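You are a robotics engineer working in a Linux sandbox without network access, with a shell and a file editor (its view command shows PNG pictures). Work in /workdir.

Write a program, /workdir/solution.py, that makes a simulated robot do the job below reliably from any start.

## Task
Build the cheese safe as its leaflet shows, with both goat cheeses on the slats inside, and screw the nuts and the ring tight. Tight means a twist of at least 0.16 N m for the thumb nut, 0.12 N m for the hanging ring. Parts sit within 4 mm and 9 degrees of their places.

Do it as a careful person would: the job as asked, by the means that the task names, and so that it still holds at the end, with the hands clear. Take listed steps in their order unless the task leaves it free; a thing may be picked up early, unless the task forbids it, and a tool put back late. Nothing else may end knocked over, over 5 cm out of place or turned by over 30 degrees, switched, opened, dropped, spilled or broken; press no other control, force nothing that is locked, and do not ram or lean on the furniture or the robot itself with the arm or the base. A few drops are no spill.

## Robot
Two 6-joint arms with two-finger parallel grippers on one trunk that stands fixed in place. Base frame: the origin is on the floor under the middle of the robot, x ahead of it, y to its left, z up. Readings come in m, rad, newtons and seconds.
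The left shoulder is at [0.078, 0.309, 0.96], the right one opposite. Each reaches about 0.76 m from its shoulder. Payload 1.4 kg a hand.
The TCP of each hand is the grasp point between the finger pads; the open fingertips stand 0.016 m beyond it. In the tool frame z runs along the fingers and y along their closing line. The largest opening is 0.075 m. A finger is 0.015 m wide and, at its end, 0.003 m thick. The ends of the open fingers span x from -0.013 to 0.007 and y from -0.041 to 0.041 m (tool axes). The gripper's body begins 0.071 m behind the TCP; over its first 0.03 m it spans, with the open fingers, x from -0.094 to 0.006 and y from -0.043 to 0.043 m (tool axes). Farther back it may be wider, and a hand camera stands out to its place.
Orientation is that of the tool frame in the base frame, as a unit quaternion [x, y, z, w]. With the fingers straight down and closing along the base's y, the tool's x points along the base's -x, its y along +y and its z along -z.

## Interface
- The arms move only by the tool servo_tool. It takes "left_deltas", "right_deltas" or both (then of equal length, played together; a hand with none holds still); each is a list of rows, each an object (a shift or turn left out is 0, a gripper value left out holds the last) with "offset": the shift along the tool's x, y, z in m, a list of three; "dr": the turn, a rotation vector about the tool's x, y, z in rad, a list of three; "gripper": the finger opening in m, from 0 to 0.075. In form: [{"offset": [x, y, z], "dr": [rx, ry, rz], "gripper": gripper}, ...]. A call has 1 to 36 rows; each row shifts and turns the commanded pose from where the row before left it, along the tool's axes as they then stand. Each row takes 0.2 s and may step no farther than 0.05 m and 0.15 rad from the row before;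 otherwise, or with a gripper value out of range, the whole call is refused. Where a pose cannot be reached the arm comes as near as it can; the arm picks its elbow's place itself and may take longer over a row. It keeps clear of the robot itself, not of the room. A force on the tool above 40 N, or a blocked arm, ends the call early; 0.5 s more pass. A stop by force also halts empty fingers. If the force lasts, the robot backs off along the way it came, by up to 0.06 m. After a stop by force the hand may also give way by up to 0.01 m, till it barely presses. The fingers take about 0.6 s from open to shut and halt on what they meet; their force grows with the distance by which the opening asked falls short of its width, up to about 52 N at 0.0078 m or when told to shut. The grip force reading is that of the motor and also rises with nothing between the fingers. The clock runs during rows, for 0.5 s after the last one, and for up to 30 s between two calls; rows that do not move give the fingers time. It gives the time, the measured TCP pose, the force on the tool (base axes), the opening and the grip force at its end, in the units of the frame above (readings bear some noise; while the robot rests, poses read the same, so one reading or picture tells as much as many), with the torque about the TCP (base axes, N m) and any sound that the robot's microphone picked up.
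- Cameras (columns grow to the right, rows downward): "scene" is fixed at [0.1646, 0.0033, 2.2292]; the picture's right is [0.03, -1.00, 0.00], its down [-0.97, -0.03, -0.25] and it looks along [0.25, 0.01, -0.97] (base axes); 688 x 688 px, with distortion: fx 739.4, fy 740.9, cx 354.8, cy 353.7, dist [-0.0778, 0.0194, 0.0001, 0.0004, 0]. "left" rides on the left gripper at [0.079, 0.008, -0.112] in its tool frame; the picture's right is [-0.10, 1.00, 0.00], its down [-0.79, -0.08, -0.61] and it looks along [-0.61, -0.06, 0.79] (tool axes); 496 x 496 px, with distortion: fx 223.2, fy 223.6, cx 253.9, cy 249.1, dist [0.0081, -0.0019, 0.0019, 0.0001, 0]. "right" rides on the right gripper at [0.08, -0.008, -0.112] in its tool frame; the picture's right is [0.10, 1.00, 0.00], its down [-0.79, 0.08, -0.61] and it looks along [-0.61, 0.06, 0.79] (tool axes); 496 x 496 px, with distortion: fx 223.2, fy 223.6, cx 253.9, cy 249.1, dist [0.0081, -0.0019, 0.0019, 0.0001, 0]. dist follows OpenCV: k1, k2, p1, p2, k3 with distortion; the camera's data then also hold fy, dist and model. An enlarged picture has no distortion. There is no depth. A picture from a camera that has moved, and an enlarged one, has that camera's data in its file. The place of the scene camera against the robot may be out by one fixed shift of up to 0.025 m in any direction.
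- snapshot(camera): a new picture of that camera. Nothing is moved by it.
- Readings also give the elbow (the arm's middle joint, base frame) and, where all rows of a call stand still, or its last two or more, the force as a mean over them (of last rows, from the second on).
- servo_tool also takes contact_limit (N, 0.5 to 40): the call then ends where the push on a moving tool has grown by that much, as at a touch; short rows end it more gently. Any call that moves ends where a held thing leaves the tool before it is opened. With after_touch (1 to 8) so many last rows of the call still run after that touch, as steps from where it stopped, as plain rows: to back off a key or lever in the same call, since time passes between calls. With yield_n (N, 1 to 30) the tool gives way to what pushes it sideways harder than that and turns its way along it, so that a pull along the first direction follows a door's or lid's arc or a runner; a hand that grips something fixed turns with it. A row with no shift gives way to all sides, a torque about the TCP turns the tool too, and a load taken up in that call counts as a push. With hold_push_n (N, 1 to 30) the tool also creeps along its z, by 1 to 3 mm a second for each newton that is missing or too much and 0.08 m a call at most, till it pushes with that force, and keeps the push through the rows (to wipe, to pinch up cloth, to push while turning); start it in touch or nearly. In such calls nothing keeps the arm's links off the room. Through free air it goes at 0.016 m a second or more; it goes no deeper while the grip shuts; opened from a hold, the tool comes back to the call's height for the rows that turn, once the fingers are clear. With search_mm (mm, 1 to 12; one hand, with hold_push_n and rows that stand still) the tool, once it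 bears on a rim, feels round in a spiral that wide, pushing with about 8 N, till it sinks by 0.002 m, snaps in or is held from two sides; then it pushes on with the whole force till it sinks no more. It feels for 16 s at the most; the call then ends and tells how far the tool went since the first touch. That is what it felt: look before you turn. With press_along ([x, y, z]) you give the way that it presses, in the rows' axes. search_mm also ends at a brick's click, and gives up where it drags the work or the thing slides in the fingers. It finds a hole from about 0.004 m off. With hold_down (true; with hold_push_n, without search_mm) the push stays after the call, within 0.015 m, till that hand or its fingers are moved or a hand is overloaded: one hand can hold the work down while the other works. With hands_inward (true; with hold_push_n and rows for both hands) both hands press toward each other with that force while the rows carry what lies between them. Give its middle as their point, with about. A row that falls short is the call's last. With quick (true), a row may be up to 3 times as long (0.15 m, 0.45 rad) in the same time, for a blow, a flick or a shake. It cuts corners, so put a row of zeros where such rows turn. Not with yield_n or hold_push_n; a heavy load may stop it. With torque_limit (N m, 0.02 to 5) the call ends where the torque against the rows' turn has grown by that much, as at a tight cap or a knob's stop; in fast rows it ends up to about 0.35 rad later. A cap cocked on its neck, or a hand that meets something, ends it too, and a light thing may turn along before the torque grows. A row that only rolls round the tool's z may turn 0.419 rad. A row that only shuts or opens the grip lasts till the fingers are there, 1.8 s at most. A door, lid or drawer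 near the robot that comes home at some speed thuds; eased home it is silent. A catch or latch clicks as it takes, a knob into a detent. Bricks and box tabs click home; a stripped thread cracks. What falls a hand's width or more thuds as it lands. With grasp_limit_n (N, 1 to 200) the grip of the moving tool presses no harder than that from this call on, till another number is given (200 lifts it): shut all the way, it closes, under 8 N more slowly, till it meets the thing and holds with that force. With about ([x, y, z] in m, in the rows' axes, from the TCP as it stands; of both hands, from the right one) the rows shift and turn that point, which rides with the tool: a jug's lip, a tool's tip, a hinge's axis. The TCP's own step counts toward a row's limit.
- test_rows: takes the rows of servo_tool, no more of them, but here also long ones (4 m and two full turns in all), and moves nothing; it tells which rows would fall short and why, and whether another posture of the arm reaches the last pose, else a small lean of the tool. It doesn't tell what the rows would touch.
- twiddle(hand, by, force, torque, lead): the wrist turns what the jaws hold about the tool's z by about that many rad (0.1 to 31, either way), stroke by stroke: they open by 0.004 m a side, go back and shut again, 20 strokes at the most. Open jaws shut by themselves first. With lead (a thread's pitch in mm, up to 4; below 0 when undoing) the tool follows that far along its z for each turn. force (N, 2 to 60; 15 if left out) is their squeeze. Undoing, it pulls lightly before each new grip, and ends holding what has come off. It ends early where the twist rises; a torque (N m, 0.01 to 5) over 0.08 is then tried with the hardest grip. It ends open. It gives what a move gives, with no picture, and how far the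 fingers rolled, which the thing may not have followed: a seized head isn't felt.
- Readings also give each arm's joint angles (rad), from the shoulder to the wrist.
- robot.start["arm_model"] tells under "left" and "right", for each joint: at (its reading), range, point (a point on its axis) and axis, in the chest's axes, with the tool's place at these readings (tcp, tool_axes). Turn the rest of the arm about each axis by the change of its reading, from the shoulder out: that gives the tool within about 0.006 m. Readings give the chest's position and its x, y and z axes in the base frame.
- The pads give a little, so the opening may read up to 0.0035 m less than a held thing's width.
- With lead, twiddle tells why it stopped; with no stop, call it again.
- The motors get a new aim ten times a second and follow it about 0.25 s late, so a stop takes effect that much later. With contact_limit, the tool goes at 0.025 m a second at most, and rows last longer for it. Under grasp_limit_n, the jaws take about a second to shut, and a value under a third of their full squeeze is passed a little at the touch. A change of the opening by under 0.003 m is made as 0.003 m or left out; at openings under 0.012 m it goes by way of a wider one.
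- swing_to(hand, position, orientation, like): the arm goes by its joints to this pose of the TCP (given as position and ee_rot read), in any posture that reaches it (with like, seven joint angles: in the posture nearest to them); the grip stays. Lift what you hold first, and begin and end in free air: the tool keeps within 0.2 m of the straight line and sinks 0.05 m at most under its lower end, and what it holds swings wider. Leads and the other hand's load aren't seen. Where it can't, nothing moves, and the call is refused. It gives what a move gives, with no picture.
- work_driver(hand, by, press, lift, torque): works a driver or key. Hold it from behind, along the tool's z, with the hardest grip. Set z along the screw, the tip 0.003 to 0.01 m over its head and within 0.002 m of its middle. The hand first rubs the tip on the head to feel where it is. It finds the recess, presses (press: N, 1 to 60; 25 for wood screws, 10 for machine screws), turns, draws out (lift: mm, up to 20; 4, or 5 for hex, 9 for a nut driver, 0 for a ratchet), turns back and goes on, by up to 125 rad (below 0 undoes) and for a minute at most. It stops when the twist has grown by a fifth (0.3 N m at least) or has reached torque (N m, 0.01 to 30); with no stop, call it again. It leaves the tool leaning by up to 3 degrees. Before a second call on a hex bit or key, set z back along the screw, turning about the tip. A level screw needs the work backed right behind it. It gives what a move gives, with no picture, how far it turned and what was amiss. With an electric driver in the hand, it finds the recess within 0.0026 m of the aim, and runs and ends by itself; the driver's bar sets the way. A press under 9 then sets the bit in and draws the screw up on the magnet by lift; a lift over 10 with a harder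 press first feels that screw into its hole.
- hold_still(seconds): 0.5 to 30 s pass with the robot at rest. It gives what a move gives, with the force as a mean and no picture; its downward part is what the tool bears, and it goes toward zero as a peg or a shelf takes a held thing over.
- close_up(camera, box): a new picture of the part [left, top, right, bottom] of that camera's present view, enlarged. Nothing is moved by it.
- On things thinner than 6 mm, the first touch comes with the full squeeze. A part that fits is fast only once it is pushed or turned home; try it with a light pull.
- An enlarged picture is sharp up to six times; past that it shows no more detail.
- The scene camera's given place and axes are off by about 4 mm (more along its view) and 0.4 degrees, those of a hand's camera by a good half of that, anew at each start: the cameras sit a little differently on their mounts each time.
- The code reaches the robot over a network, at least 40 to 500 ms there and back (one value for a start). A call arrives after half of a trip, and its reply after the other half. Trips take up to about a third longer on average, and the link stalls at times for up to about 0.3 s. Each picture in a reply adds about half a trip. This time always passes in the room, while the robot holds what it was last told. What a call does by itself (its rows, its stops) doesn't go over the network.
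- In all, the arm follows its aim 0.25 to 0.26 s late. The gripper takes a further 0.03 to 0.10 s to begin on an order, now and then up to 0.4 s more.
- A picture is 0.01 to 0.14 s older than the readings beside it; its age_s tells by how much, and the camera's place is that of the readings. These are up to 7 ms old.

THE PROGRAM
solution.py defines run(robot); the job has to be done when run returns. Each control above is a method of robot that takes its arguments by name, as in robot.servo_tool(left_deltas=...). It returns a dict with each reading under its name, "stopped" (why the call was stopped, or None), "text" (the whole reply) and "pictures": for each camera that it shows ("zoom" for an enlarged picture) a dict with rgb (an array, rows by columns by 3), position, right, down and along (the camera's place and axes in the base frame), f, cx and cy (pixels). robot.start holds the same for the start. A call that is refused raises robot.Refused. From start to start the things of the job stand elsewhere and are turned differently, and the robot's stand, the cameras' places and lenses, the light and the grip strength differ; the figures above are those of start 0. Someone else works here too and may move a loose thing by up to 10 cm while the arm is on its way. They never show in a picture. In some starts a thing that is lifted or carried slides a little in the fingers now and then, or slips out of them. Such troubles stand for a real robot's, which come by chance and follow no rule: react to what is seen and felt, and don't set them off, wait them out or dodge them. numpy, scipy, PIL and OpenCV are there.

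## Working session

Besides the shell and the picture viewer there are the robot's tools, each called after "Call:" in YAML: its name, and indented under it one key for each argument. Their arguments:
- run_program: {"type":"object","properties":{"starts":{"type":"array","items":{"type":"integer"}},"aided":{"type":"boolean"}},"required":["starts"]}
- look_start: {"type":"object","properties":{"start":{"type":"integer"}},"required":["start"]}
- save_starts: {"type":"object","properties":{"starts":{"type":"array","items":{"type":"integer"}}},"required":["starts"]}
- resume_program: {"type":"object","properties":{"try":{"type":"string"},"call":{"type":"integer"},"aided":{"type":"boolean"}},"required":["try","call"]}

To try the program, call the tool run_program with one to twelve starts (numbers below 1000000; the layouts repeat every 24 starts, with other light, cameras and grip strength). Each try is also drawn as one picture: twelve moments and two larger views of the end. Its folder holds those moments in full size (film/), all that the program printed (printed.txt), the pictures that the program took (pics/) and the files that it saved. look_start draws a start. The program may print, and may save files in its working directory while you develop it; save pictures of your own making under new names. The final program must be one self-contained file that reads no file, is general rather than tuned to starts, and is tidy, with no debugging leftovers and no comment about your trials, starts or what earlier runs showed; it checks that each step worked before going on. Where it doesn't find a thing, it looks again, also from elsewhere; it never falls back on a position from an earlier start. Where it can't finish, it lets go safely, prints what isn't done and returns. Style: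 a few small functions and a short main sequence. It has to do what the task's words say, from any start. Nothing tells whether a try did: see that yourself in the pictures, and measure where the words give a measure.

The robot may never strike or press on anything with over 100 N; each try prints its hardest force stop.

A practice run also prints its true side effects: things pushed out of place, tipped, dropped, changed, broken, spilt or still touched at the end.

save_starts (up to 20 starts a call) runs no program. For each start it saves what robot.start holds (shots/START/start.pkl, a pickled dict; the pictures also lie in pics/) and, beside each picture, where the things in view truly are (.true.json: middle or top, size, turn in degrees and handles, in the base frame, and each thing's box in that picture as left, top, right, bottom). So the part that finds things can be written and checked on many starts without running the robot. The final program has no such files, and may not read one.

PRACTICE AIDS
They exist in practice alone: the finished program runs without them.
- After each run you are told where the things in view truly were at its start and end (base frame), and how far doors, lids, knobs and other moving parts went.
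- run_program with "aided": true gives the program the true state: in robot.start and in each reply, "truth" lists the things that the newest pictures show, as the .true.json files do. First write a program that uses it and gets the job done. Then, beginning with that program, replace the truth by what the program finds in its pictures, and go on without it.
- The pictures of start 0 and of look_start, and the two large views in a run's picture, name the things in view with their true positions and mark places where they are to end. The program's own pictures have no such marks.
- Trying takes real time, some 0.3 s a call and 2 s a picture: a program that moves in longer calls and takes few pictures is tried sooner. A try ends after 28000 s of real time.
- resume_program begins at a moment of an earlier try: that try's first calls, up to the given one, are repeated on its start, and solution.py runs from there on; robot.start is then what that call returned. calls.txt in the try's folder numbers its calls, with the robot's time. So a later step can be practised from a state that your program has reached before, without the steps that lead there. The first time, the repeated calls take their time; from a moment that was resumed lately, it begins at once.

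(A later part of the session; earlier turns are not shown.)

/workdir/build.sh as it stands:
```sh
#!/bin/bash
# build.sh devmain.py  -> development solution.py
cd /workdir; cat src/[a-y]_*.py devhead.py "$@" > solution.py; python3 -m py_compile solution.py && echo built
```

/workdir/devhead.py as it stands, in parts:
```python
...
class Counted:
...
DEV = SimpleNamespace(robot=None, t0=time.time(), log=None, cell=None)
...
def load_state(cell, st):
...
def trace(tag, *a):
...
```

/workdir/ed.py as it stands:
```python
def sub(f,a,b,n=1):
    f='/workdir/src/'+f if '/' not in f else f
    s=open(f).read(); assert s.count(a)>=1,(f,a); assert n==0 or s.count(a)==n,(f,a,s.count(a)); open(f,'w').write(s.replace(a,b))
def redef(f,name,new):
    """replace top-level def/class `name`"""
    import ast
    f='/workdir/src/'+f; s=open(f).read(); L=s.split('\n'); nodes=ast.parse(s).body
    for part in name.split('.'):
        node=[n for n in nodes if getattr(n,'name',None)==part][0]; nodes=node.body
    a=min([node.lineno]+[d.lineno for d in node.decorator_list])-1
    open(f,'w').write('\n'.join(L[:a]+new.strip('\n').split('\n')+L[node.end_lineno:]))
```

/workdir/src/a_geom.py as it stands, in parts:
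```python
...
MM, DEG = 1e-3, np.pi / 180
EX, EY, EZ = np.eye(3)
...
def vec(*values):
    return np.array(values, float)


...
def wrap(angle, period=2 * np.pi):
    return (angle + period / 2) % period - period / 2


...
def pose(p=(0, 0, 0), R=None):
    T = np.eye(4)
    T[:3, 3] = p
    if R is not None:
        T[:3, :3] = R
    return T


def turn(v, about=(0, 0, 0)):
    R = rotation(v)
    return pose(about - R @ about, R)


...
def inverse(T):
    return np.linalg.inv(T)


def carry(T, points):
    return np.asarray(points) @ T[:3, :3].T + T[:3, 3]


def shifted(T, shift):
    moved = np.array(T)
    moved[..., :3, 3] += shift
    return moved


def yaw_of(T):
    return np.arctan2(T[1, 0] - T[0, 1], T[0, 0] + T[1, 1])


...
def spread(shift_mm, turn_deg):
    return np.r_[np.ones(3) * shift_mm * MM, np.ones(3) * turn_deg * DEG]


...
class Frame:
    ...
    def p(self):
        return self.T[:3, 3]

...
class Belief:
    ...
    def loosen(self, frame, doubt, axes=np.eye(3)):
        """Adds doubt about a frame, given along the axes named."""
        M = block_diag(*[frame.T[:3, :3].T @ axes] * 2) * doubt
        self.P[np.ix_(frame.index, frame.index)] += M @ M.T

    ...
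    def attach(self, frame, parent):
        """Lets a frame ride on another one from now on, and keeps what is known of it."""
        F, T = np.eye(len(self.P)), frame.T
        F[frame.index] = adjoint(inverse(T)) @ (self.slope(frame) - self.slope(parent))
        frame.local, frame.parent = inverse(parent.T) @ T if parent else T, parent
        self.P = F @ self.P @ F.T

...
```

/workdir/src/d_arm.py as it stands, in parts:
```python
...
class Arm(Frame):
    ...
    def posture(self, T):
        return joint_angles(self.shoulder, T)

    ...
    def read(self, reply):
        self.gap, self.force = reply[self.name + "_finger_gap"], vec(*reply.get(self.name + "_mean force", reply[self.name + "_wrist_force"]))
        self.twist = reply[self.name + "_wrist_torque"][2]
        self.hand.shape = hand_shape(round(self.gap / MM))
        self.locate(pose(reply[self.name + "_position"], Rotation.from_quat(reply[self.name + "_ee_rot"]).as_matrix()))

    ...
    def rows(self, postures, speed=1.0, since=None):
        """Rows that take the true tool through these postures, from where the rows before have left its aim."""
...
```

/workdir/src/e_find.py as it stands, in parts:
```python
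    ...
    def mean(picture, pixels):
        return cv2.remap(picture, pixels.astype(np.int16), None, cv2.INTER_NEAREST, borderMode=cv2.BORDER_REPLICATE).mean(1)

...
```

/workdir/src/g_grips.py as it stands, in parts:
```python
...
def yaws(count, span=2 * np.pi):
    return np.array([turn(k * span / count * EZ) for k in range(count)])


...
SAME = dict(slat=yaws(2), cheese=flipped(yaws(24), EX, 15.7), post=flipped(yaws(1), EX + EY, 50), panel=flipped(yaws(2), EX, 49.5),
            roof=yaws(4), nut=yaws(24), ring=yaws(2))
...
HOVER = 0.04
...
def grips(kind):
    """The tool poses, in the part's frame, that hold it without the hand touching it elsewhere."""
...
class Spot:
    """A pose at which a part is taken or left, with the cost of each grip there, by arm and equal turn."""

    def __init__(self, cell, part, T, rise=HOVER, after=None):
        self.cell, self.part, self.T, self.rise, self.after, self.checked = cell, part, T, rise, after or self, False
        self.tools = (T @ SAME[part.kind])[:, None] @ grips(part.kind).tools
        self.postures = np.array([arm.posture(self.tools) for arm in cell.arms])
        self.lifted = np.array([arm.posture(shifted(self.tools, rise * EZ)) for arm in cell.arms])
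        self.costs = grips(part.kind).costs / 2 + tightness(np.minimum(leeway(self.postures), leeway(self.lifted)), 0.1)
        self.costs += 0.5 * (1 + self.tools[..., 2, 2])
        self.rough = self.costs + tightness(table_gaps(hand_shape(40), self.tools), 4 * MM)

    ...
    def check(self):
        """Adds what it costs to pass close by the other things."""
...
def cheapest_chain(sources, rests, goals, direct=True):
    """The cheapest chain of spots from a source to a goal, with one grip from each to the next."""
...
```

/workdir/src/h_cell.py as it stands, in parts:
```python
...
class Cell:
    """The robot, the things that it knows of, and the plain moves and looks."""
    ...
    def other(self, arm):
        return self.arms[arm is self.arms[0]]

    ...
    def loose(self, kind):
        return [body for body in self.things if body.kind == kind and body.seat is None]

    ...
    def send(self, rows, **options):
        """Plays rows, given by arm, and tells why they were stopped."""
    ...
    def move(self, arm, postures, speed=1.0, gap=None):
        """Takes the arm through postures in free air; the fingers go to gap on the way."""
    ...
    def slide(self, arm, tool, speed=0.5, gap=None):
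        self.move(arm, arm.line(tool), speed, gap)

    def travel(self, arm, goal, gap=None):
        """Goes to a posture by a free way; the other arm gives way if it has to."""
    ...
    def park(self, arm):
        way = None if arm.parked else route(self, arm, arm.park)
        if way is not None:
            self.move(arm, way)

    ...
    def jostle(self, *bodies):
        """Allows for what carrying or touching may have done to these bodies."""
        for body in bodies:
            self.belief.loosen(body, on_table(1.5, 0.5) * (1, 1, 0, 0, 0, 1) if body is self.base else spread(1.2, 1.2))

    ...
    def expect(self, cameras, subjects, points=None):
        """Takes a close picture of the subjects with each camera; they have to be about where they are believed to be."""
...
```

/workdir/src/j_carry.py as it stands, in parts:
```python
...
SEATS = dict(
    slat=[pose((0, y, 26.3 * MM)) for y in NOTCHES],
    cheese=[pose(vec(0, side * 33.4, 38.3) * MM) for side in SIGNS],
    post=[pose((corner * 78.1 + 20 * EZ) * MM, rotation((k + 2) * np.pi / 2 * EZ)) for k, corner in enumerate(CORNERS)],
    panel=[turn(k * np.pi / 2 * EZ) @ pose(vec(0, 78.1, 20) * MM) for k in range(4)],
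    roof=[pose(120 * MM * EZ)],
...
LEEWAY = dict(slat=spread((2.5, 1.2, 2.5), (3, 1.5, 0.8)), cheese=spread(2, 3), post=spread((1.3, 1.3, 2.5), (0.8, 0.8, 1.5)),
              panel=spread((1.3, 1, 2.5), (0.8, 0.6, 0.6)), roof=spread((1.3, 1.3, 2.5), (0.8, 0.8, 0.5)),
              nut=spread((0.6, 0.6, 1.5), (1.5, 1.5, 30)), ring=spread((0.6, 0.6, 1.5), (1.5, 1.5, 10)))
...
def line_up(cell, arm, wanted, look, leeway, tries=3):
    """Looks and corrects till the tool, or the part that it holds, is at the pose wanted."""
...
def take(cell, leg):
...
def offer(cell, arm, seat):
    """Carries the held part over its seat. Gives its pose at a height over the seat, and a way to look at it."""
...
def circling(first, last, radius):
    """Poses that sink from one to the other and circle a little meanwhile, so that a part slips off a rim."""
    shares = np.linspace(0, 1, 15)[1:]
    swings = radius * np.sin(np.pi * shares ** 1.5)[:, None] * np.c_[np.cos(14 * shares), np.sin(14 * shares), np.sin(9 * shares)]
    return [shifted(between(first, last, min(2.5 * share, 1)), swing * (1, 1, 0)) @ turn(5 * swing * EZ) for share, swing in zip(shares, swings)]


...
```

```bash
cd /workdir; export OMP_NUM_THREADS=1 OPENBLAS_NUM_THREADS=1; python3 - <<'P'
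from ed import *
sub('g_grips.py','''def __init__(self, cell, part, T, rise=HOVER, after=None):''','''def __init__(self, cell, part, T, rise=HOVER, after=None, turns=None):''')
sub('g_grips.py','''self.tools = (T @ SAME[part.kind])[:, None] @ grips(part.kind).tools''','''self.tools = (T @ (SAME[part.kind] if turns is None else turns))[:, None] @ grips(part.kind).tools''')
P
cat > m3.py <<'P'
STEP = 7.5 * DEG
def turn_runs(cell, part, T):
    spot = Spot(cell, part, T, 0.008, turns=yaws(48)); spot.check()
    free = spot.costs - grips(part.kind).costs / 2 - 0.5 * (1 + spot.tools[..., 2, 2]) < 2.2
    return spot, np.cumprod([np.roll(free, k, 1) for k in range(48)], 0).sum(0) - 1
def arc(arm, axis, tool, angle, sink):
    shares = np.linspace(0, 1, int(abs(angle) / 0.115) + 2)[1:]
    return arm.posture(np.array([shifted(turn(-share * angle * EZ, axis) @ tool, -share * sink * EZ) for share in shares]))
def tell(tag, part, arm):
    t = DEV.robot.truth or []
    t = t['things'] if isinstance(t, dict) else t
    near = [x for x in t if np.linalg.norm(vec(*x['centre'])[:2] - part.p[:2]) < 0.02 and ('nut' in x['name'] or 'ring' in x['name'])]
    roof = [x for x in t if 'roof' in x['name']]
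    trace(tag, (inverse(DEV.cell.base.T) @ part.T)[:3, 3] * 1e3, 'base', DEV.cell.base.p * 1e3, [{k: v for k, v in x.items() if k not in ('box', 'name', 'size')} for x in near], [(x['centre'], x['yaw']) for x in roof])
def resumed(robot, n, start, state):
    first = robot.start
    DEV.robot = robot = Counted(robot, n); robot.start = pickle.load(open(f'/workdir/shots/{start}/start.pkl', 'rb'))
    cell = DEV.cell = Cell(robot); load_state(cell, pickle.load(open(state, 'rb')))
    cell.send({arm: [{}] for arm in cell.arms}); return cell
def run(robot):
    cell = resumed(robot, 518, 8, '/workdir/runs/014_start8/dbg/step519.pkl'); robot = DEV.robot
    try:
        for number, forces in ((1, [8] * 13 + [12, 16, 25]), (3, [8] * 17 + [12])):
            kind, seat = 'nut', SEATS['nut'][number]
            T = cell.base.T @ seat
            spot, runs = turn_runs(cell, cell.loose(kind)[0], T)
            end = Spot(cell, cell.loose(kind)[0], T, 0.025); end.check()
            end.costs += 6 * np.exp(-runs[:, ::2] * STEP / 1.5)
            chain, cost = cheapest_chain([Spot(cell, p, p.T) for p in cell.loose(kind)], [], [end])
            source = chain[0]; part = source.part
            a, g = np.unravel_index((source.cost + end.cost).argmin(), source.cost.shape); arm = cell.arms[a]
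            k0, k1 = (s.costs[a, :, g].argmin() for s in (source, end)); here, there = source.tools[k0, g], end.tools[k1, g]
            hold = inverse(source.T) @ here; span = runs[a, 2 * k1, g] * STEP
            trace('plan', arm.name, cost, span / DEG, np.arccos(-here[2, 2]) / DEG)
            take(cell, SimpleNamespace(part=part, arm=arm, hold=hold, width=0.024))
            seat = inverse(cell.base.T) @ there @ inverse(hold)
            over, look = offer(cell, arm, seat)
            cell.slide(arm, over(0.011) @ inverse(part.local)); line_up(cell, arm, lambda: over(0.011), look, LEEWAY[kind], 4); tell('above', part, arm)
            cell.move(arm, arm.posture(np.array(circling(part.T, over(0.005), 0.8 * MM)) @ inverse(part.local)))
            cell.jostle(part, cell.base); look(); tell('on tip', part, arm); trace('step', cell, 'tip')
            tool = over(0.005) @ inverse(part.local)
            cell.send({arm: arm.rows(arc(arm, over(0)[:3, 3], tool, span, span / 2 / np.pi * 1.5 * MM)) + [{}] * 3}); trace('twist', robot.last[arm.name + '_wrist_torque'])
            cell.jostle(part, cell.base); look(); tell('turned', part, arm)
            cell.send({arm: [dict(gripper=0.034)]}); arm.held = None; cell.belief.attach(part, cell.base); part.seat = number
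            cell.jostle(part); look(); tell('opened', part, arm)
            cell.park(cell.other(arm))
            g = (runs[a].max(0) - 0.5 * np.abs(grips(kind).costs - 0.4)).argmax(); k = runs[a, :, g].argmax(); span = runs[a, k, g] * STEP
            hold = inverse(T) @ spot.tools[k, g]; trace('stroke plan', span / DEG, np.arccos(-hold[2, 2]) / DEG)
            for force in forces:
                T = cell.base.T @ pose(part.local[:3, 3]); first = T @ hold
                back = wrap(yaw_of(first @ inverse(arm.T)) - 2.5) + 2.5
                way = arc(arm, T[:3, 3], turn(-back * EZ, T[:3, 3]) @ first, -back, 0)
                cell.move(arm, way, 1.0, 0.034)
                cell.belief.loosen(part, spread((0.2, 0.2, 0.5), 0.5)); cell.jostle(cell.base)
                look = lambda: cell.expect([arm.camera], [part, cell.base], carry(part.T, part.shape.corners * 3))
                line_up(cell, arm, lambda: cell.base.T @ pose(part.local[:3, 3]) @ hold, look, spread(1.0, 2), 2); tell('look', part, arm)
                T = cell.base.T @ pose(part.local[:3, 3])
                cell.send({arm: [dict(gripper=0.0), {}, {}]}, grasp_limit_n=force); trace('shut', force, robot.last[arm.name + '_finger_force'], str(robot.last[arm.name + '_wrist_torque']))
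                cell.send({arm: arm.rows(arc(arm, T[:3, 3], T @ hold, span, span / 2 / np.pi * 1.5 * MM)) + [{}] * 3}); trace('twist', str(robot.last[arm.name + '_wrist_torque']), robot.last['text'][-300:] if force > 8 else '')
                cell.send({arm: [dict(gripper=0.034), {}, {}]}); trace('open twist', str(robot.last[arm.name + '_wrist_torque']))
            cell.expect([arm.camera], [part, cell.base], carry(part.T, part.shape.corners * 3)); tell('look', part, arm)
            cell.slide(arm, shifted(arm.T, 0.04 * EZ)); trace('step', cell, 'nut')
    except Exception as e:
        trace('trouble', repr(e)); DEV.log.write(traceback.format_exc()); DEV.log.flush()
    trace('end')
P
./build.sh m3.py
```

```text
built
```

Call:
resume_program:
  try: "014_start8"
  call: 518
  aided: true

```text
start 8: the program ran to its end; ended at 915 s after 40 calls; force stops 0; side effects: none; picture: runs/015_start8/film.png
truly, at the start (base frame, m): grooved post middle [0.624, -0.188, 0.79], turned 175.0 degrees; gauze panel middle [0.62, -0.245, 0.793], turned 0.0 degrees; oak slat middle [0.357, 0.279, 0.746], turned 11.0 degrees; grooved post middle [0.5, -0.492, 0.79], turned 69.0 degrees; gauze panel middle [0.62, -0.295, 0.793], turned 0.0 degrees; oak slat middle [0.439, 0.467, 0.746], turned 97.0 degrees; grooved post middle [0.398, -0.162, 0.79], turned -144.0 degrees; gauze panel middle [0.62, -0.345, 0.793], turned 0.0 degrees; oak slat middle [0.502, 0.333, 0.746], turned -84.0 degrees; grooved post middle [0.387, -0.232, 0.79], turned 153.0 degrees; gauze panel middle [0.62, -0.395, 0.793], turned 0.0 degrees; oak slat middle [0.461, 0.392, 0.746], turned -111.0 degrees; small goat cheese middle [0.432, 0.229, 0.757], turned -156.0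 degrees; small goat cheese middle [0.405, 0.028, 0.757], turned -111.0 degrees; cheese safe roof middle [0.592, 0.2, 0.758], turned -85.0 degrees; thumb nut middle [0.351, 0.184, 0.747], turned 164.0 degrees
truly, at the end (base frame, m): grooved post middle [0.359, 0.026, 0.81], turned -89.0 degrees; gauze panel middle [0.438, -0.128, 0.809], turned 1.0 degrees; oak slat middle [0.437, -0.068, 0.772], turned 90.0 degrees; oak slat middle [0.436, -0.034, 0.772], turned 90.0 degrees; oak slat middle [0.438, -0.001, 0.772], turned -89.0 degrees; grooved post middle [0.515, 0.027, 0.81], turned -179.0 degrees; oak slat middle [0.437, -0.101, 0.772], turned -89.0 degrees; small goat cheese middle [0.437, -0.016, 0.795], turned -172.0 degrees; small goat cheese middle [0.437, -0.084, 0.795], turned 99.0 degrees; cheese safe roof middle [0.438, -0.05, 0.878], turned -89.0 degrees; thumb nut middle [0.358, 0.026, 0.884], turned 70.0 degrees; thumb nut middle [0.518, -0.393, 0.747], turned -140.0 degrees; thumb nut middle [0.448, -0.198, 0.747], turned 154.0 degrees; thumb nut middle [0.439, 0.096, 0.747], turned -88.0 degrees; hanging ring middle [0.478, -0.258, 0.748], turned 114.0 degrees; cheese safe floor middle [0.437, -0.051, 0.81], turned -90.0 degrees
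558 t915 r363 trouble AttributeError("'numpy.ndarray' object has no attribute 'bodies'")
558 t915 r363 end
```

```bash
cd /workdir; cut -c1-420 runs/015_start8/log.txt; cat runs/015_start8/calls.txt | tail -3
```

```text
519 t840 r312 sent l1 F[ 0  0 -1] g49.7 r1 F[0 0 0] g17.2 
519 t840 r314 plan left 5.28 217 0.0426
520 t848 r316 sent r30 F[-1  2 -2] g17.2 
521 t852 r317 sent l12 F[-2  1  1] g38.8 
522 t852 r318 look l nut 1.66
522 t852 r318 look l nut 1.66
522 t852 r318 line up [ 2.7 -1.   1.1  0.1  0.7  0.5]
523 t854 r318 sent l5 F[0 0 2] g38.8 
524 t854 r319 look l nut 1.60
524 t854 r319 line up [ 1.5 -0.9  0.3  0.   0.5  0.6]
525 t855 r319 sent l3 F[-2  0  1] g38.8 
526 t855 r320 look l nut 1.59
526 t855 r320 line up [ 1.5 -1.3  0.7 -0.2  0.2  0.4]
527 t856 r320 sent l2 F[ 1 -1  1] g22.7 
528 t858 r321 sent l5 F[ 0  0 -2] g22.7 
529 t864 r324 sent l26 F[-3  2 -1] g22.7 
530 t871 r327 sent r31 F[0 0 0] g17.2 
532 t871 r328 look l+r nut 1.77 base 1.38
532 t871 r330 look l+r nut 1.77 base 1.38
532 t871 r330 line up [0.6 0.3 0.4 1.2 0.6 0.1]
533 t874 r331 sent l3 F[0 0 0] g22.7 
535 t874 r333 look l+r nut 1.76 base 1.36
535 t874 r333 line up [-0.1 -1.2 -0.7  0.4  0.3  0.1]
536 t876 r333 sent l3 F[ 2 -2  0] g22.7 
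538 t876 r335 look l+r nut 1.76 base 1.36
538 t876 r335 line up [ 0.  -0.5  1.5  0.4  0.   0. ]
539 t878 r337 sent l3 F[-2  1 -2] g22.7 
541 t878 r338 look l+r nut 1.74 base 1.40
541 t878 r338 line up [ 0.5  0.3  0.2  0.3 -0.1 -0.1]
541 t878 r338 above [-77.6  77.8 142.8] base [446.6 -50.2 739.8] [{'centre': [0.358, 0.026, 0.889], 'yaw': -74.0, 'tilt': 1, 'foot_top_z': [0.882, 0.896]}] [([0.438, -0.05, 0.878], -89.0)]
542 t883 r342 sent l16 F[-2  1  2] g22.7 
544 t883 r344 look l+r nut 1.72 base 1.40
544 t883 r344 on tip [-77.6  78.4 138.6] base [446.6 -50.6 739.8] [{'centre': [0.358, 0.026, 0.885], 'yaw': -73.0, 'tilt': 0, 'foot_top_z': [0.878, 0.892]}] [([0.438, -0.05, 0.878], -89.0)]
544 t883 r344 step tip
545 t892 r352 sent l37 F[ 2 -2  4] g22.7 
546 t893 r353 sent l37 F[ 1 -2  4] g22.7 
546 t893 r353 twist [-0.03, -0.05, 0.01]
548 t893 r354 look l+r nut 1.70 base -1.00
548 t893 r354 turned [-77.7  77.6 138.7] base [446.4 -50.  739.8] [{'centre': [0.358, 0.026, 0.884], 'yaw': 70.0, 'tilt': 0, 'foot_top_z': [0.877, 0.891]}] [([0.438, -0.05, 0.878], -89.0)]
549 t895 r356 sent l1 F[0 0 0] g33.7 
551 t895 r357 look l+r nut 1.68 base -1.00
551 t895 r357 opened [-77.7  77.9 138.7] base [446.3 -50.  739.8] [{'centre': [0.358, 0.026, 0.884], 'yaw': 70.0, 'tilt': 0, 'foot_top_z': [0.877, 0.891]}] [([0.438, -0.05, 0.878], -89.0)]
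552 t903 r359 sent r31 F[ 0  1 -2] g17.2 
552 t903 r359 stroke plan 225 8.54e-07
553 t910 r361 sent l37 F[ 2 -2  0] g33.7 
554 t911 r361 sent l37 F[ 2 -1  0] g33.7 
555 t911 r362 look l nut 1.83 base 1.36
555 t911 r362 line up [-1.2 -0.1 -1.8  0.4 -0.2 -0.1]
556 t913 r362 sent l3 F[ 3 -2  0] g33.7 
557 t913 r363 look l nut 1.84 base 1.31
557 t913 r363 line up [-1.2 -0.5 -0.5  0.1 -0.2 -0.1]
558 t915 r363 sent l3 F[ 0  0 -1] g33.7 
558 t915 r363 trouble AttributeError("'numpy.ndarray' object has no attribute 'bodies'")
Traceback (most recent call last):
  File "solution.py", line 1904, in run
    line_up(cell, arm, lambda: cell.base.T @ pose(part.local[:3, 3]) @ hold, look, spread(1.0, 2), 2); tell('look', part, arm)
                                                                                                       ~~~~^^^^^^^^^^^^^^^^^^^
  File "solution.py", line 1862, in tell
    trace(tag, (inverse(DEV.cell.base.T) @ part.T)[:3, 3] * 1e3, 'base', DEV.cell.base.p * 1e3, [{k: v for k, v in x.items() if k not in ('box', 'name', 'size')} for x in near], [(x['centre'], x['yaw']) for x in roof])
    ~~~~~^^^^^^^^^^^^^^^^^^^^^^^^^^^^^^^^^^^^^^^^^^^^^^^^^^^^^^^^^^^^^^^^^^^^^^^^^^^^^^^^^^^^^^^^^^^^^^^^^^^^^^^^^^^^^^^^^^^^^^^^^^^^^^^^^^^^^^^^^^^^^^^^^^^^^^^^^^^^^^^^^^^^^^^^^^^^^^^^^^^^^^^^^^^^^^^^^^^^^^^^^^^^^^^^^
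  File "solution.py", line 1838, in trace
    cell, views, subjects, scores, widen = a; allb = cell.bodies()
                                                     ^^^^^^^^^^^
AttributeError: 'numpy.ndarray' object has no attribute 'bodies'
558 t915 r363 end 
556 912.9 s servo_tool
557 913.0 s close_up
558 914.6 s servo_tool
```

```bash
cd /workdir; sed -i "s/tell('look'/tell('seen'/g" m3.py; ./build.sh m3.py
```

```text
built
```

Call:
resume_program:
  try: "014_start8"
  call: 518
  aided: true

```text
start 8: the program ran to its end; ended at 1630 s after 313 calls; force stops 0; side effects: none; picture: runs/016_start8/film.png
truly, at the start (base frame, m): grooved post middle [0.624, -0.188, 0.79], turned 175.0 degrees; gauze panel middle [0.62, -0.245, 0.793], turned 0.0 degrees; oak slat middle [0.357, 0.279, 0.746], turned 11.0 degrees; grooved post middle [0.5, -0.492, 0.79], turned 69.0 degrees; gauze panel middle [0.62, -0.295, 0.793], turned 0.0 degrees; oak slat middle [0.439, 0.467, 0.746], turned 97.0 degrees; grooved post middle [0.398, -0.162, 0.79], turned -144.0 degrees; gauze panel middle [0.62, -0.345, 0.793], turned 0.0 degrees; oak slat middle [0.502, 0.333, 0.746], turned -84.0 degrees; grooved post middle [0.387, -0.232, 0.79], turned 153.0 degrees; gauze panel middle [0.62, -0.395, 0.793], turned 0.0 degrees; oak slat middle [0.461, 0.392, 0.746], turned -111.0 degrees; small goat cheese middle [0.432, 0.229, 0.757], turned -156.0 degrees; small goat cheese middle [0.405, 0.028, 0.757], turned -111.0 degrees; cheese safe roof middle [0.592, 0.2, 0.758], turned -85.0 degrees; thumb nut middle [0.351, 0.184, 0.747], turned 164.0 degrees
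truly, at the end (base frame, m): grooved post middle [0.36, 0.025, 0.81], turned -89.0 degrees; grooved post middle [0.516, 0.026, 0.81], turned -179.0 degrees; cheese safe roof middle [0.439, -0.051, 0.878], turned -90.0 degrees; thumb nut middle [0.36, 0.026, 0.879], turned -95.0 degrees; thumb nut middle [0.517, -0.129, 0.879], turned -41.0 degrees; thumb nut middle [0.448, -0.198, 0.747], turned 154.0 degrees; thumb nut middle [0.439, 0.096, 0.747], turned -88.0 degrees; cheese safe floor middle [0.438, -0.051, 0.81], turned -90.0 degrees; cheese safe leaflet middle [0.841, 0.023, 0.873], turned -91.0 degrees
831 t1630 r471 end
```

```bash
cd /workdir; grep -E "seen|twist|shut|plan|tip|turned|opened|above|trouble|stop|ound" runs/016_start8/log.txt | sed -E "s/'centre': //g; s/'foot_top_z'.*\]\}\]//; s/'//g" | cut -c1-170 | head -150
```

```text
519 t840 r2 plan left 5.28 217 0.0426
533 t873 r19 above [-78.3  78.4 142.8] base [446.5 -50.2 739.8] [{[0.358, 0.026, 0.889], yaw: -74.0, tilt: 1,  [([0.438, -0.05, 0.879], -89.0)]
536 t878 r24 on tip [-77.5  78.6 138.5] base [446.4 -50.2 739.8] [{[0.358, 0.026, 0.885], yaw: -74.0, tilt: 0,  [([0.438, -0.05, 0.878], -89.0)]
536 t878 r24 step tip
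538 t887 r33 twist [0.1, 0.15, 0.05]
540 t887 r35 turned [-77.6  77.5 138.3] base [446.2 -49.8 739.8] [{[0.358, 0.026, 0.884], yaw: 70.0, tilt: 0,  [([0.438, -0.05, 0.878], -89.0)]
543 t889 r37 opened [-77.6  77.7 138.5] base [446.1 -49.8 739.8] [{[0.358, 0.026, 0.884], yaw: 70.0, tilt: 0,  [([0.438, -0.05, 0.878], -89.0)]
544 t897 r39 stroke plan 225 8.54e-07
549 t908 r44 seen [-77.7  77.8 138.7] base [445.2 -50.4 739.9] [{[0.358, 0.026, 0.884], yaw: 70.0, tilt: 0,  [([0.438, -0.05, 0.878], -89.0)]
550 t910 r45 shut 8 7.2 [0.02, 0.01, 0.01]
552 t919 r53 twist [0.03, 0.04, 0.01] 
553 t920 r53 open twist [0.08, -0.03, 0.05]
559 t932 r58 seen [-77.7  77.8 138.5] base [445.6 -50.2 739.9] [{[0.358, 0.026, 0.884], yaw: -150.0, tilt: 0,  [([0.438, -0.05, 0.878], -89.0)]
560 t934 r59 shut 8 10.6 [-0.04, -0.06, -0.01]
562 t943 r67 twist [0.04, 0.03, 0.02] 
563 t944 r68 open twist [0.06, -0.02, 0.08]
566 t953 r71 seen [-77.8  77.7 138.3] base [445.5 -50.4 739.9] [{[0.358, 0.026, 0.883], yaw: -11.0, tilt: 0,  [([0.438, -0.05, 0.878], -89.0)]
567 t955 r72 shut 8 10.7 [-0.03, -0.02, -0.01]
569 t964 r79 twist [0.04, 0.02, 0.05] 
570 t966 r80 open twist [0.07, -0.02, 0.04]
576 t977 r84 seen [-77.9  77.6 137.9] base [445.7 -49.9 739.9] [{[0.358, 0.027, 0.882], yaw: 126.0, tilt: 0,  [([0.438, -0.05, 0.878], -89.0)]
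577 t979 r85 shut 8 11.3 [-0.07, -0.05, -0.03]
579 t988 r93 twist [-0.03, -0.1, 0.02] 
580 t990 r94 open twist [0.01, 0.01, 0.03]
583 t998 r97 seen [-77.9  77.5 137.6] base [445.9 -50.  739.9] [{[0.358, 0.027, 0.882], yaw: -98.0, tilt: 0,  [([0.438, -0.05, 0.878], -89.0)]
584 t1001 r99 shut 8 11.3 [-0.06, -0.04, 0.02]
586 t1010 r106 twist [0.02, -0.03, 0.04] 
587 t1011 r107 open twist [0.05, 0.0, 0.03]
593 t1023 r113 seen [-78.   77.4 137. ] base [446.1 -49.9 739.9] [{[0.358, 0.027, 0.881], yaw: 38.0, tilt: 0,  [([0.438, -0.05, 0.878], -89.0)]
594 t1025 r114 shut 8 11.7 [-0.07, -0.07, 0.0]
596 t1034 r123 twist [0.04, 0.05, 0.02] 
597 t1035 r124 open twist [0.06, -0.01, 0.02]
603 t1048 r130 seen [-78.1  77.4 136.6] base [446.4 -49.6 739.9] [{[0.358, 0.027, 0.881], yaw: 174.0, tilt: 0,  [([0.438, -0.05, 0.878], -89.0)]
604 t1050 r131 shut 8 11.3 [-0.04, -0.06, 0.05]
606 t1059 r140 twist [0.0, -0.07, 0.04] 
607 t1060 r140 open twist [0.05, -0.01, 0.0]
610 t1068 r143 seen [-78.1  77.3 136.4] base [446.1 -49.7 739.9] [{[0.358, 0.027, 0.88], yaw: -51.0, tilt: 0,  [([0.438, -0.05, 0.878], -89.0)]
611 t1071 r144 shut 8 11.3 [-0.04, 0.02, 0.03]
613 t1080 r152 twist [0.07, 0.01, 0.06] 
614 t1081 r153 open twist [-0.01, 0.0, -0.01]
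617 t1090 r157 seen [-78.2  77.3 136.1] base [446.2 -49.5 739.9] [{[0.358, 0.027, 0.879], yaw: 85.0, tilt: 0,  [([0.438, -0.05, 0.878], -90.0)]
618 t1093 r158 shut 8 11.1 [-0.01, -0.01, 0.04]
620 t1102 r165 twist [-0.03, 0.0, 0.01] 
621 t1103 r166 open twist [0.01, 0.02, 0.01]
624 t1111 r168 seen [-78.2  77.2 135.7] base [446.4 -50.  739.9] [{[0.358, 0.027, 0.879], yaw: -82.0, tilt: 0,  [([0.438, -0.05, 0.878], -90.0)]
625 t1114 r170 shut 8 10.4 [0.03, 0.03, 0.02]
627 t1123 r176 twist [0.03, -0.07, 0.06] 
628 t1124 r176 open twist [0.03, 0.04, 0.04]
634 t1137 r182 seen [-78.2  77.2 135.5] base [446.2 -49.9 739.9] [{[0.359, 0.027, 0.879], yaw: -86.0, tilt: 0,  [([0.438, -0.05, 0.878], -90.0)]
635 t1138 r183 shut 8 9.3 [0.01, 0.01, 0.01]
637 t1147 r189 twist [-0.06, -0.02, 0.04] 
638 t1149 r189 open twist [0.03, 0.02, 0.0]
641 t1157 r192 seen [-78.2  77.2 135.3] base [446.2 -49.9 739.9] [{[0.359, 0.027, 0.879], yaw: -86.0, tilt: 0,  [([0.438, -0.05, 0.878], -90.0)]
642 t1160 r193 shut 8 9.2 [0.06, 0.06, -0.01]
644 t1168 r200 twist [-0.04, -0.06, 0.03] 
645 t1170 r200 open twist [0.01, 0.01, -0.01]
651 t1182 r205 seen [-78.2  77.2 135.2] base [446.9 -49.2 739.9] [{[0.359, 0.027, 0.879], yaw: -87.0, tilt: 0,  [([0.438, -0.05, 0.878], -90.0)]
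652 t1184 r206 shut 8 9 [0.06, 0.04, 0.01]
654 t1192 r211 twist [-0.02, 0.02, 0.02] 
655 t1194 r212 open twist [0.02, -0.02, 0.0]
660 t1205 r217 seen [-78.1  77.2 135.2] base [446.3 -49.9 739.9] [{[0.359, 0.027, 0.879], yaw: -87.0, tilt: 0,  [([0.438, -0.05, 0.878], -90.0)]
661 t1207 r218 shut 12 14.5 [0.06, 0.08, -0.03]
663 t1216 r224 twist [0.01, 0.04, 0.09] : 0.0172
664 t1217 r224 open twist [-0.04, 0.01, 0.05]
667 t1226 r228 seen [-78.2  77.1 135.1] base [446.3 -49.9 739.9] [{[0.359, 0.027, 0.879], yaw: -90.0, tilt: 0,  [([0.438, -0.05, 0.878], -90.0)]
668 t1228 r229 shut 16 13.7 [-0.04, -0.03, 0.04]
670 t1237 r236 twist [-0.01, -0.09, 0.12] : 0.0172
671 t1238 r236 open twist [0.02, 0.03, -0.01]
674 t1247 r239 seen [-78.2  77.1 135. ] base [446.6 -49.7 739.9] [{[0.359, 0.027, 0.879], yaw: -92.0, tilt: 0,  [([0.438, -0.05, 0.878], -90.0)]
675 t1249 r240 shut 25 23.2 [-0.06, -0.05, 0.03]
677 t1258 r248 twist [-0.12, -0.04, 0.11] : 0.0172
678 t1259 r248 open twist [-0.01, -0.02, 0.03]
679 t1259 r249 seen [-77.5  78.3 133.3] base [446.2 -49.8 740. ] [{[0.359, 0.027, 0.879], yaw: -95.0, tilt: 0,  [([0.438, -0.05, 0.878], -90.0)]
680 t1261 r252 plan right 7.26 127 22.7
705 t1307 r280 above [ 78.5 -78.5 142.5] base [446.5 -49.4 740. ] [{[0.516, -0.129, 0.889], yaw: -25.0, tilt: 0,  [([0.438, -0.05, 0.878], -90.0)]
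708 t1311 r285 on tip [ 78.6 -78.2 138.4] base [446.8 -49.6 740. ] [{[0.516, -0.129, 0.885], yaw: -25.0, tilt: 0,  [([0.438, -0.05, 0.878], -90.0)]
708 t1311 r285 step tip
709 t1317 r290 twist [-0.05, -0.03, 0.08]
711 t1317 r292 turned [ 78.8 -78.2 138.1] base [446.9 -49.6 740.1] [{[0.516, -0.129, 0.885], yaw: -153.0, tilt: 0,  [([0.438, -0.05, 0.878], -90.0)]
714 t1319 r294 opened [ 78.8 -78.2 138.1] base [446.9 -49.6 740.1] [{[0.516, -0.129, 0.885], yaw: -153.0, tilt: 0,  [([0.438, -0.05, 0.878], -90.0)]
715 t1326 r296 stroke plan 150 45
720 t1337 r302 seen [ 78.4 -78.  138.4] base [448.8 -50.4 740.1] [{[0.516, -0.129, 0.885], yaw: -153.0, tilt: 0,  [([0.438, -0.05, 0.878], -90.0)]
721 t1339 r302 shut 8 9.6 [-0.02, 0.05, 0.04]
722 t1345 r306 twist [0.02, 0.03, 0.07] 
723 t1346 r307 open twist [0.03, 0.03, -0.01]
725 t1352 r309 seen [ 78.3 -78.1 138.1] base [449.4 -50.6 740.1] [{[0.516, -0.129, 0.884], yaw: 58.0, tilt: 0,  [([0.438, -0.05, 0.878], -90.0)]
726 t1355 r311 shut 8 12 [-0.01, 0.02, 0.03]
727 t1360 r316 twist [-0.03, 0.08, 0.02] 
728 t1362 r316 open twist [0.05, 0.01, 0.01]
733 t1371 r321 seen [ 78.3 -78.1 137.7] base [449.7 -50.8 740. ] [{[0.516, -0.129, 0.884], yaw: -90.0, tilt: 0,  [([0.438, -0.05, 0.878], -90.0)]
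734 t1373 r322 shut 8 11.7 [-0.04, -0.04, 0.05]
735 t1379 r327 twist [-0.01, 0.12, 0.02] 
736 t1380 r327 open twist [0.03, 0.04, 0.05]
740 t1388 r331 seen [ 78.3 -78.  137.3] base [449.8 -51.  740. ] [{[0.516, -0.129, 0.883], yaw: 120.0, tilt: 0,  [([0.438, -0.05, 0.878], -90.0)]
741 t1390 r332 shut 8 10.4 [0.0, -0.01, 0.0]
742 t1396 r336 twist [0.0, 0.04, 0.0] 
743 t1397 r337 open twist [0.05, 0.03, 0.01]
745 t1403 r339 seen [ 78.3 -78.  136.9] base [450.  -51.1 740. ] [{[0.516, -0.129, 0.883], yaw: -29.0, tilt: 0,  [([0.438, -0.05, 0.878], -90.0)]
746 t1406 r340 shut 8 6.7 [0.07, -0.01, 0.01]
747 t1412 r345 twist [-0.01, 0.07, 0.01] 
748 t1413 r345 open twist [0.0, 0.04, 0.04]
752 t1420 r349 seen [ 78.3 -78.  136.4] base [449.8 -51.1 740. ] [{[0.516, -0.129, 0.882], yaw: -176.0, tilt: 0,  [([0.439, -0.05, 0.878], -90.0)]
753 t1423 r350 shut 8 11.2 [0.02, -0.07, -0.05]
754 t1429 r354 twist [0.04, -0.02, 0.01] 
755 t1430 r355 open twist [0.01, 0.04, 0.04]
759 t1437 r359 seen [ 78.2 -77.9 136. ] base [449.8 -51.2 740. ] [{[0.516, -0.129, 0.882], yaw: 35.0, tilt: 0,  [([0.439, -0.05, 0.878], -90.0)]
760 t1440 r360 shut 8 9.9 [-0.02, -0.01, 0.0]
761 t1446 r365 twist [-0.04, 0.1, 0.03] 
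762 t1447 r365 open twist [0.06, 0.01, 0.01]
766 t1455 r369 seen [ 78.2 -77.9 135.6] base [449.9 -51.1 740. ] [{[0.516, -0.129, 0.882], yaw: -113.0, tilt: 0,  [([0.439, -0.05, 0.878], -90.0)]
767 t1458 r370 shut 8 11.2 [-0.04, 0.0, 0.02]
768 t1463 r374 twist [0.02, -0.03, 0.03] 
769 t1465 r375 open twist [0.0, 0.0, 0.03]
774 t1474 r379 seen [ 78.1 -77.9 135.1] base [450.  -50.8 740. ] [{[0.516, -0.129, 0.881], yaw: 97.0, tilt: 0,  [([0.439, -0.05, 0.878], -90.0)]
775 t1476 r380 shut 8 8.7 [-0.03, 0.0, 0.03]
776 t1482 r385 twist [-0.01, 0.07, -0.01] 
777 t1483 r385 open twist [0.01, 0.01, 0.0]
779 t1488 r388 seen [ 78.2 -77.9 134.8] base [450.1 -51.  740. ] [{[0.516, -0.129, 0.881], yaw: -51.0, tilt: 0,  [([0.439, -0.05, 0.878], -90.0)]
780 t1491 r389 shut 8 9.4 [-0.03, 0.05, 0.03]
781 t1497 r394 twist [-0.02, 0.09, 0.02] 
782 t1498 r394 open twist [0.03, 0.08, 0.03]
784 t1504 r397 seen [ 78.2 -77.9 134.5] base [450. -51. 740.] [{[0.516, -0.129, 0.88], yaw: 160.0, tilt: 0,  [([0.439, -0.05, 0.878], -90.0)]
785 t1506 r398 shut 8 10.9 [-0.08, 0.05, -0.02]
786 t1512 r403 twist [0.0, 0.08, 0.08] 
787 t1514 r404 open twist [0.0, -0.03, -0.01]
789 t1519 r406 seen [ 78.2 -77.9 134. ] base [450.2 -51.3 740. ] [{[0.517, -0.129, 0.88], yaw: 10.0, tilt: 0,  [([0.439, -0.05, 0.878], -90.0)]
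790 t1522 r408 shut 8 7.3 [0.0, -0.06, 0.0]
791 t1528 r413 twist [0.03, -0.01, 0.02] 
792 t1529 r413 open twist [0.03, 0.05, -0.01]
796 t1536 r417 seen [ 78.1 -77.8 133.5] base [450.5 -51.5 740. ] [{[0.516, -0.129, 0.88], yaw: -138.0, tilt: 0,  [([0.439, -0.05, 0.878], -90.0)]
797 t1539 r419 shut 8 9.2 [-0.06, 0.03, -0.01]
798 t1545 r424 twist [0.01, 0.06, 0.03] 
799 t1546 r425 open twist [-0.01, 0.06, 0.02]
804 t1555 r429 seen [ 78.2 -77.8 133.1] base [449.7 -50.8 740.1] [{[0.517, -0.129, 0.879], yaw: 72.0, tilt: 0,  [([0.439, -0.051, 0.878], -90.0)]
805 t1557 r431 shut 8 5.9 [0.01, 0.08, 0.0]
806 t1563 r435 twist [-0.01, 0.1, 0.07] 
807 t1564 r436 open twist [0.03, 0.02, 0.05]
809 t1570 r438 seen [ 78.2 -77.8 132.9] base [450.1 -50.8 740. ] [{[0.517, -0.129, 0.879], yaw: -32.0, tilt: 0,  [([0.439, -0.051, 0.878], -90.0)]
810 t1573 r439 shut 8 11.8 [-0.01, -0.03, 0.02]
811 t1578 r445 twist [0.02, 0.05, 0.06] 
812 t1580 r445 open twist [0.01, 0.04, 0.05]
814 t1585 r447 seen [ 78.1 -77.8 132.9] base [450.1 -51.1 740.1] [{[0.517, -0.129, 0.879], yaw: -36.0, tilt: 0,  [([0.439, -0.051, 0.878], -90.0)]
815 t1588 r448 shut 8 11.3 [0.04, 0.03, 0.0]
816 t1594 r453 twist [-0.03, 0.02, 0.03] 
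817 t1595 r453 open twist [0.02, 0.04, -0.04]
819 t1601 r456 seen [ 78.1 -77.8 132.9] base [450.1 -50.9 740.1] [{[0.517, -0.129, 0.879], yaw: -37.0, tilt: 0,  [([0.439, -0.051, 0.878], -90.0)]
820 t1604 r457 shut 8 11.6 [0.04, -0.04, 0.0]
821 t1609 r461 twist [-0.03, 0.07, 0.05] 
822 t1611 r461 open twist [-0.01, 0.01, 0.0]
826 t1618 r465 seen [ 78.1 -77.7 132.9] base [450.5 -51.4 740.1] [{[0.517, -0.129, 0.879], yaw: -37.0, tilt: 0,  [([0.439, -0.051, 0.878], -90.0)]
```

```bash
cd /workdir; tail -n 8 runs/016_start8/log.txt | cut -c1-150; ls runs/016_start8/dbg | grep step; python3 - <<'P'
s=open('m3.py').read(); head=s[:s.index('def run(robot)')]
open('xlib.py','w').write(head)
open('m4.py','w').write('''
def run(robot):
    cell = resumed(robot, 831, 8, '/workdir/runs/016_start8/dbg/step831.pkl'); robot = DEV.robot
    try:
        for number, a in ((3, 1), (1, 0)):
            kind, arm = 'nut', cell.arms[a]; part = [b for b in cell.things if b.kind == 'nut' and b.seat == number][0]
            T = cell.base.T @ pose(part.local[:3, 3]); spot, runs = turn_runs(cell, part, T)
            g = (runs[a].max(0) - 0.5 * np.abs(grips(kind).costs - 0.4)).argmax(); k = runs[a, :, g].argmax(); span = 60 * DEG
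            hold = inverse(T) @ spot.tools[k - 4, g]
            cell.park(cell.other(arm)); cell.travel(arm, arm.posture(shifted(T @ hold, 0.03 * EZ)), 0.036)
            look = lambda: cell.expect([arm.camera], [part, cell.base], carry(part.T, part.shape.corners * 3))
            want = lambda: cell.base.T @ pose(part.local[:3, 3]) @ hold
            line_up(cell, arm, lambda: shifted(want(), 0.03 * EZ), look, spread(2, 2), 2)
            def mean_twist():
                v = [robot.servo_tool(**{arm.name + '_deltas': [{}]})[arm.name + '_wrist_torque'][2] for _ in range(4)]; return '%.3f' % np.mean(v)
            for force, limit in ((200, 0.05), (200, 0.1), (200, 0.15), (200, 0.2), (200, 0.25), (200, 0.3), (200, 0.4), (200, 0.6), (200, None), (200, None)):
                cell.slide(arm, want(), 1.0)
                cell.belief.loosen(part, spread((0.2, 0.2, 0.5), 0.5)); cell.jostle(cell.base)
                line_up(cell, arm, want, look, spread(1.0, 2), 3); tell('seen', part, arm)
                cell.send({arm: [dict(gripper=0.0), {}, {}]}, grasp_limit_n=force); trace('shut', force, robot.last[arm.name + '_finger_force'], mean_twist())
                before = arm.T; way = arc(arm, part.p, want(), span, 0)
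                cell.send({arm: arm.rows(way, 0.45)}, **(dict(torque_limit=limit) if limit else {}))
                text = robot.last['text']
                trace('twist', limit, 'turned', yaw_of(arm.T @ inverse(before)) / DEG, arm.twist, mean_twist(), [l for l in text.split('\\n') if not l.startswith(('left', 'right', 'chest', 'time', 'truth'))])
                cell.send({arm: [dict(gripper=0.034), {}, {}]}); trace('open twist', mean_twist())
            cell.slide(arm, want(), 1.0); look(); tell('seen', part, arm)
            cell.slide(arm, shifted(arm.T, 0.04 * EZ)); trace('step', cell, 'nut')
    except Exception as e:
        trace('trouble', repr(e)); DEV.log.write(traceback.format_exc()); DEV.log.flush()
    trace('end')
''')
P
./build.sh xlib.py m4.py; tail -n 2 runs/016_start8/calls.txt
```

```text
829 t1628 r470 sent r3 F[-3 -3  0] g34.1 
829 t1628 r470 open twist [0.01, 0.01, 0.02]
830 t1628 r471 look r nut 1.18 base -1.00
830 t1628 r471 look r nut 1.20 base -1.00
830 t1628 r471 seen [ 78.  -77.3 132.7] base [449.7 -50.9 740.1] [{'centre': [0.517, -0.129, 0.879], 'yaw': -41.0, 'tilt': 0, 'foot_top_z': [0.872, 0.
831 t1630 r471 sent r5 F[ 1  0 -1] g34.1 
831 t1630 r471 step nut
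831 t1630 r471 end 
step536.pkl
step680.pkl
step708.pkl
step831.pkl
built
830 1628.0 s close_up
831 1629.9 s servo_tool
```

Call:
resume_program:
  try: "016_start8"
  call: 831
  aided: true

```text
start 8: the program ran to its end; ended at 2027 s after 388 calls; force stops 0; side effects: none; picture: runs/017_start8/film.png
truly, at the start (base frame, m): grooved post middle [0.624, -0.188, 0.79], turned 175.0 degrees; gauze panel middle [0.62, -0.245, 0.793], turned 0.0 degrees; oak slat middle [0.357, 0.279, 0.746], turned 11.0 degrees; grooved post middle [0.5, -0.492, 0.79], turned 69.0 degrees; gauze panel middle [0.62, -0.295, 0.793], turned 0.0 degrees; oak slat middle [0.439, 0.467, 0.746], turned 97.0 degrees; grooved post middle [0.398, -0.162, 0.79], turned -144.0 degrees; gauze panel middle [0.62, -0.345, 0.793], turned 0.0 degrees; oak slat middle [0.502, 0.333, 0.746], turned -84.0 degrees; grooved post middle [0.387, -0.232, 0.79], turned 153.0 degrees; gauze panel middle [0.62, -0.395, 0.793], turned 0.0 degrees; oak slat middle [0.461, 0.392, 0.746], turned -111.0 degrees; small goat cheese middle [0.432, 0.229, 0.757], turned -156.0 degrees; small goat cheese middle [0.405, 0.028, 0.757], turned -111.0 degrees; cheese safe roof middle [0.592, 0.2, 0.758], turned -85.0 degrees; thumb nut middle [0.351, 0.184, 0.747], turned 164.0 degrees
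truly, at the end (base frame, m): grooved post middle [0.366, 0.03, 0.81], turned -91.0 degrees; grooved post middle [0.361, -0.125, 0.81], turned -2.0 degrees; gauze panel middle [0.363, -0.046, 0.809], turned 88.0 degrees; grooved post middle [0.521, 0.025, 0.81], turned 178.0 degrees; cheese safe roof middle [0.441, -0.049, 0.878], turned -92.0 degrees; thumb nut middle [0.365, 0.031, 0.879], turned -121.0 degrees; thumb nut middle [0.515, -0.13, 0.879], turned -70.0 degrees; thumb nut middle [0.448, -0.198, 0.747], turned 154.0 degrees; thumb nut middle [0.439, 0.096, 0.747], turned -88.0 degrees; hanging ring middle [0.478, -0.258, 0.748], turned 114.0 degrees; cheese safe floor middle [0.44, -0.05, 0.81], turned -92.0 degrees
1219 t2026 r690 end
```

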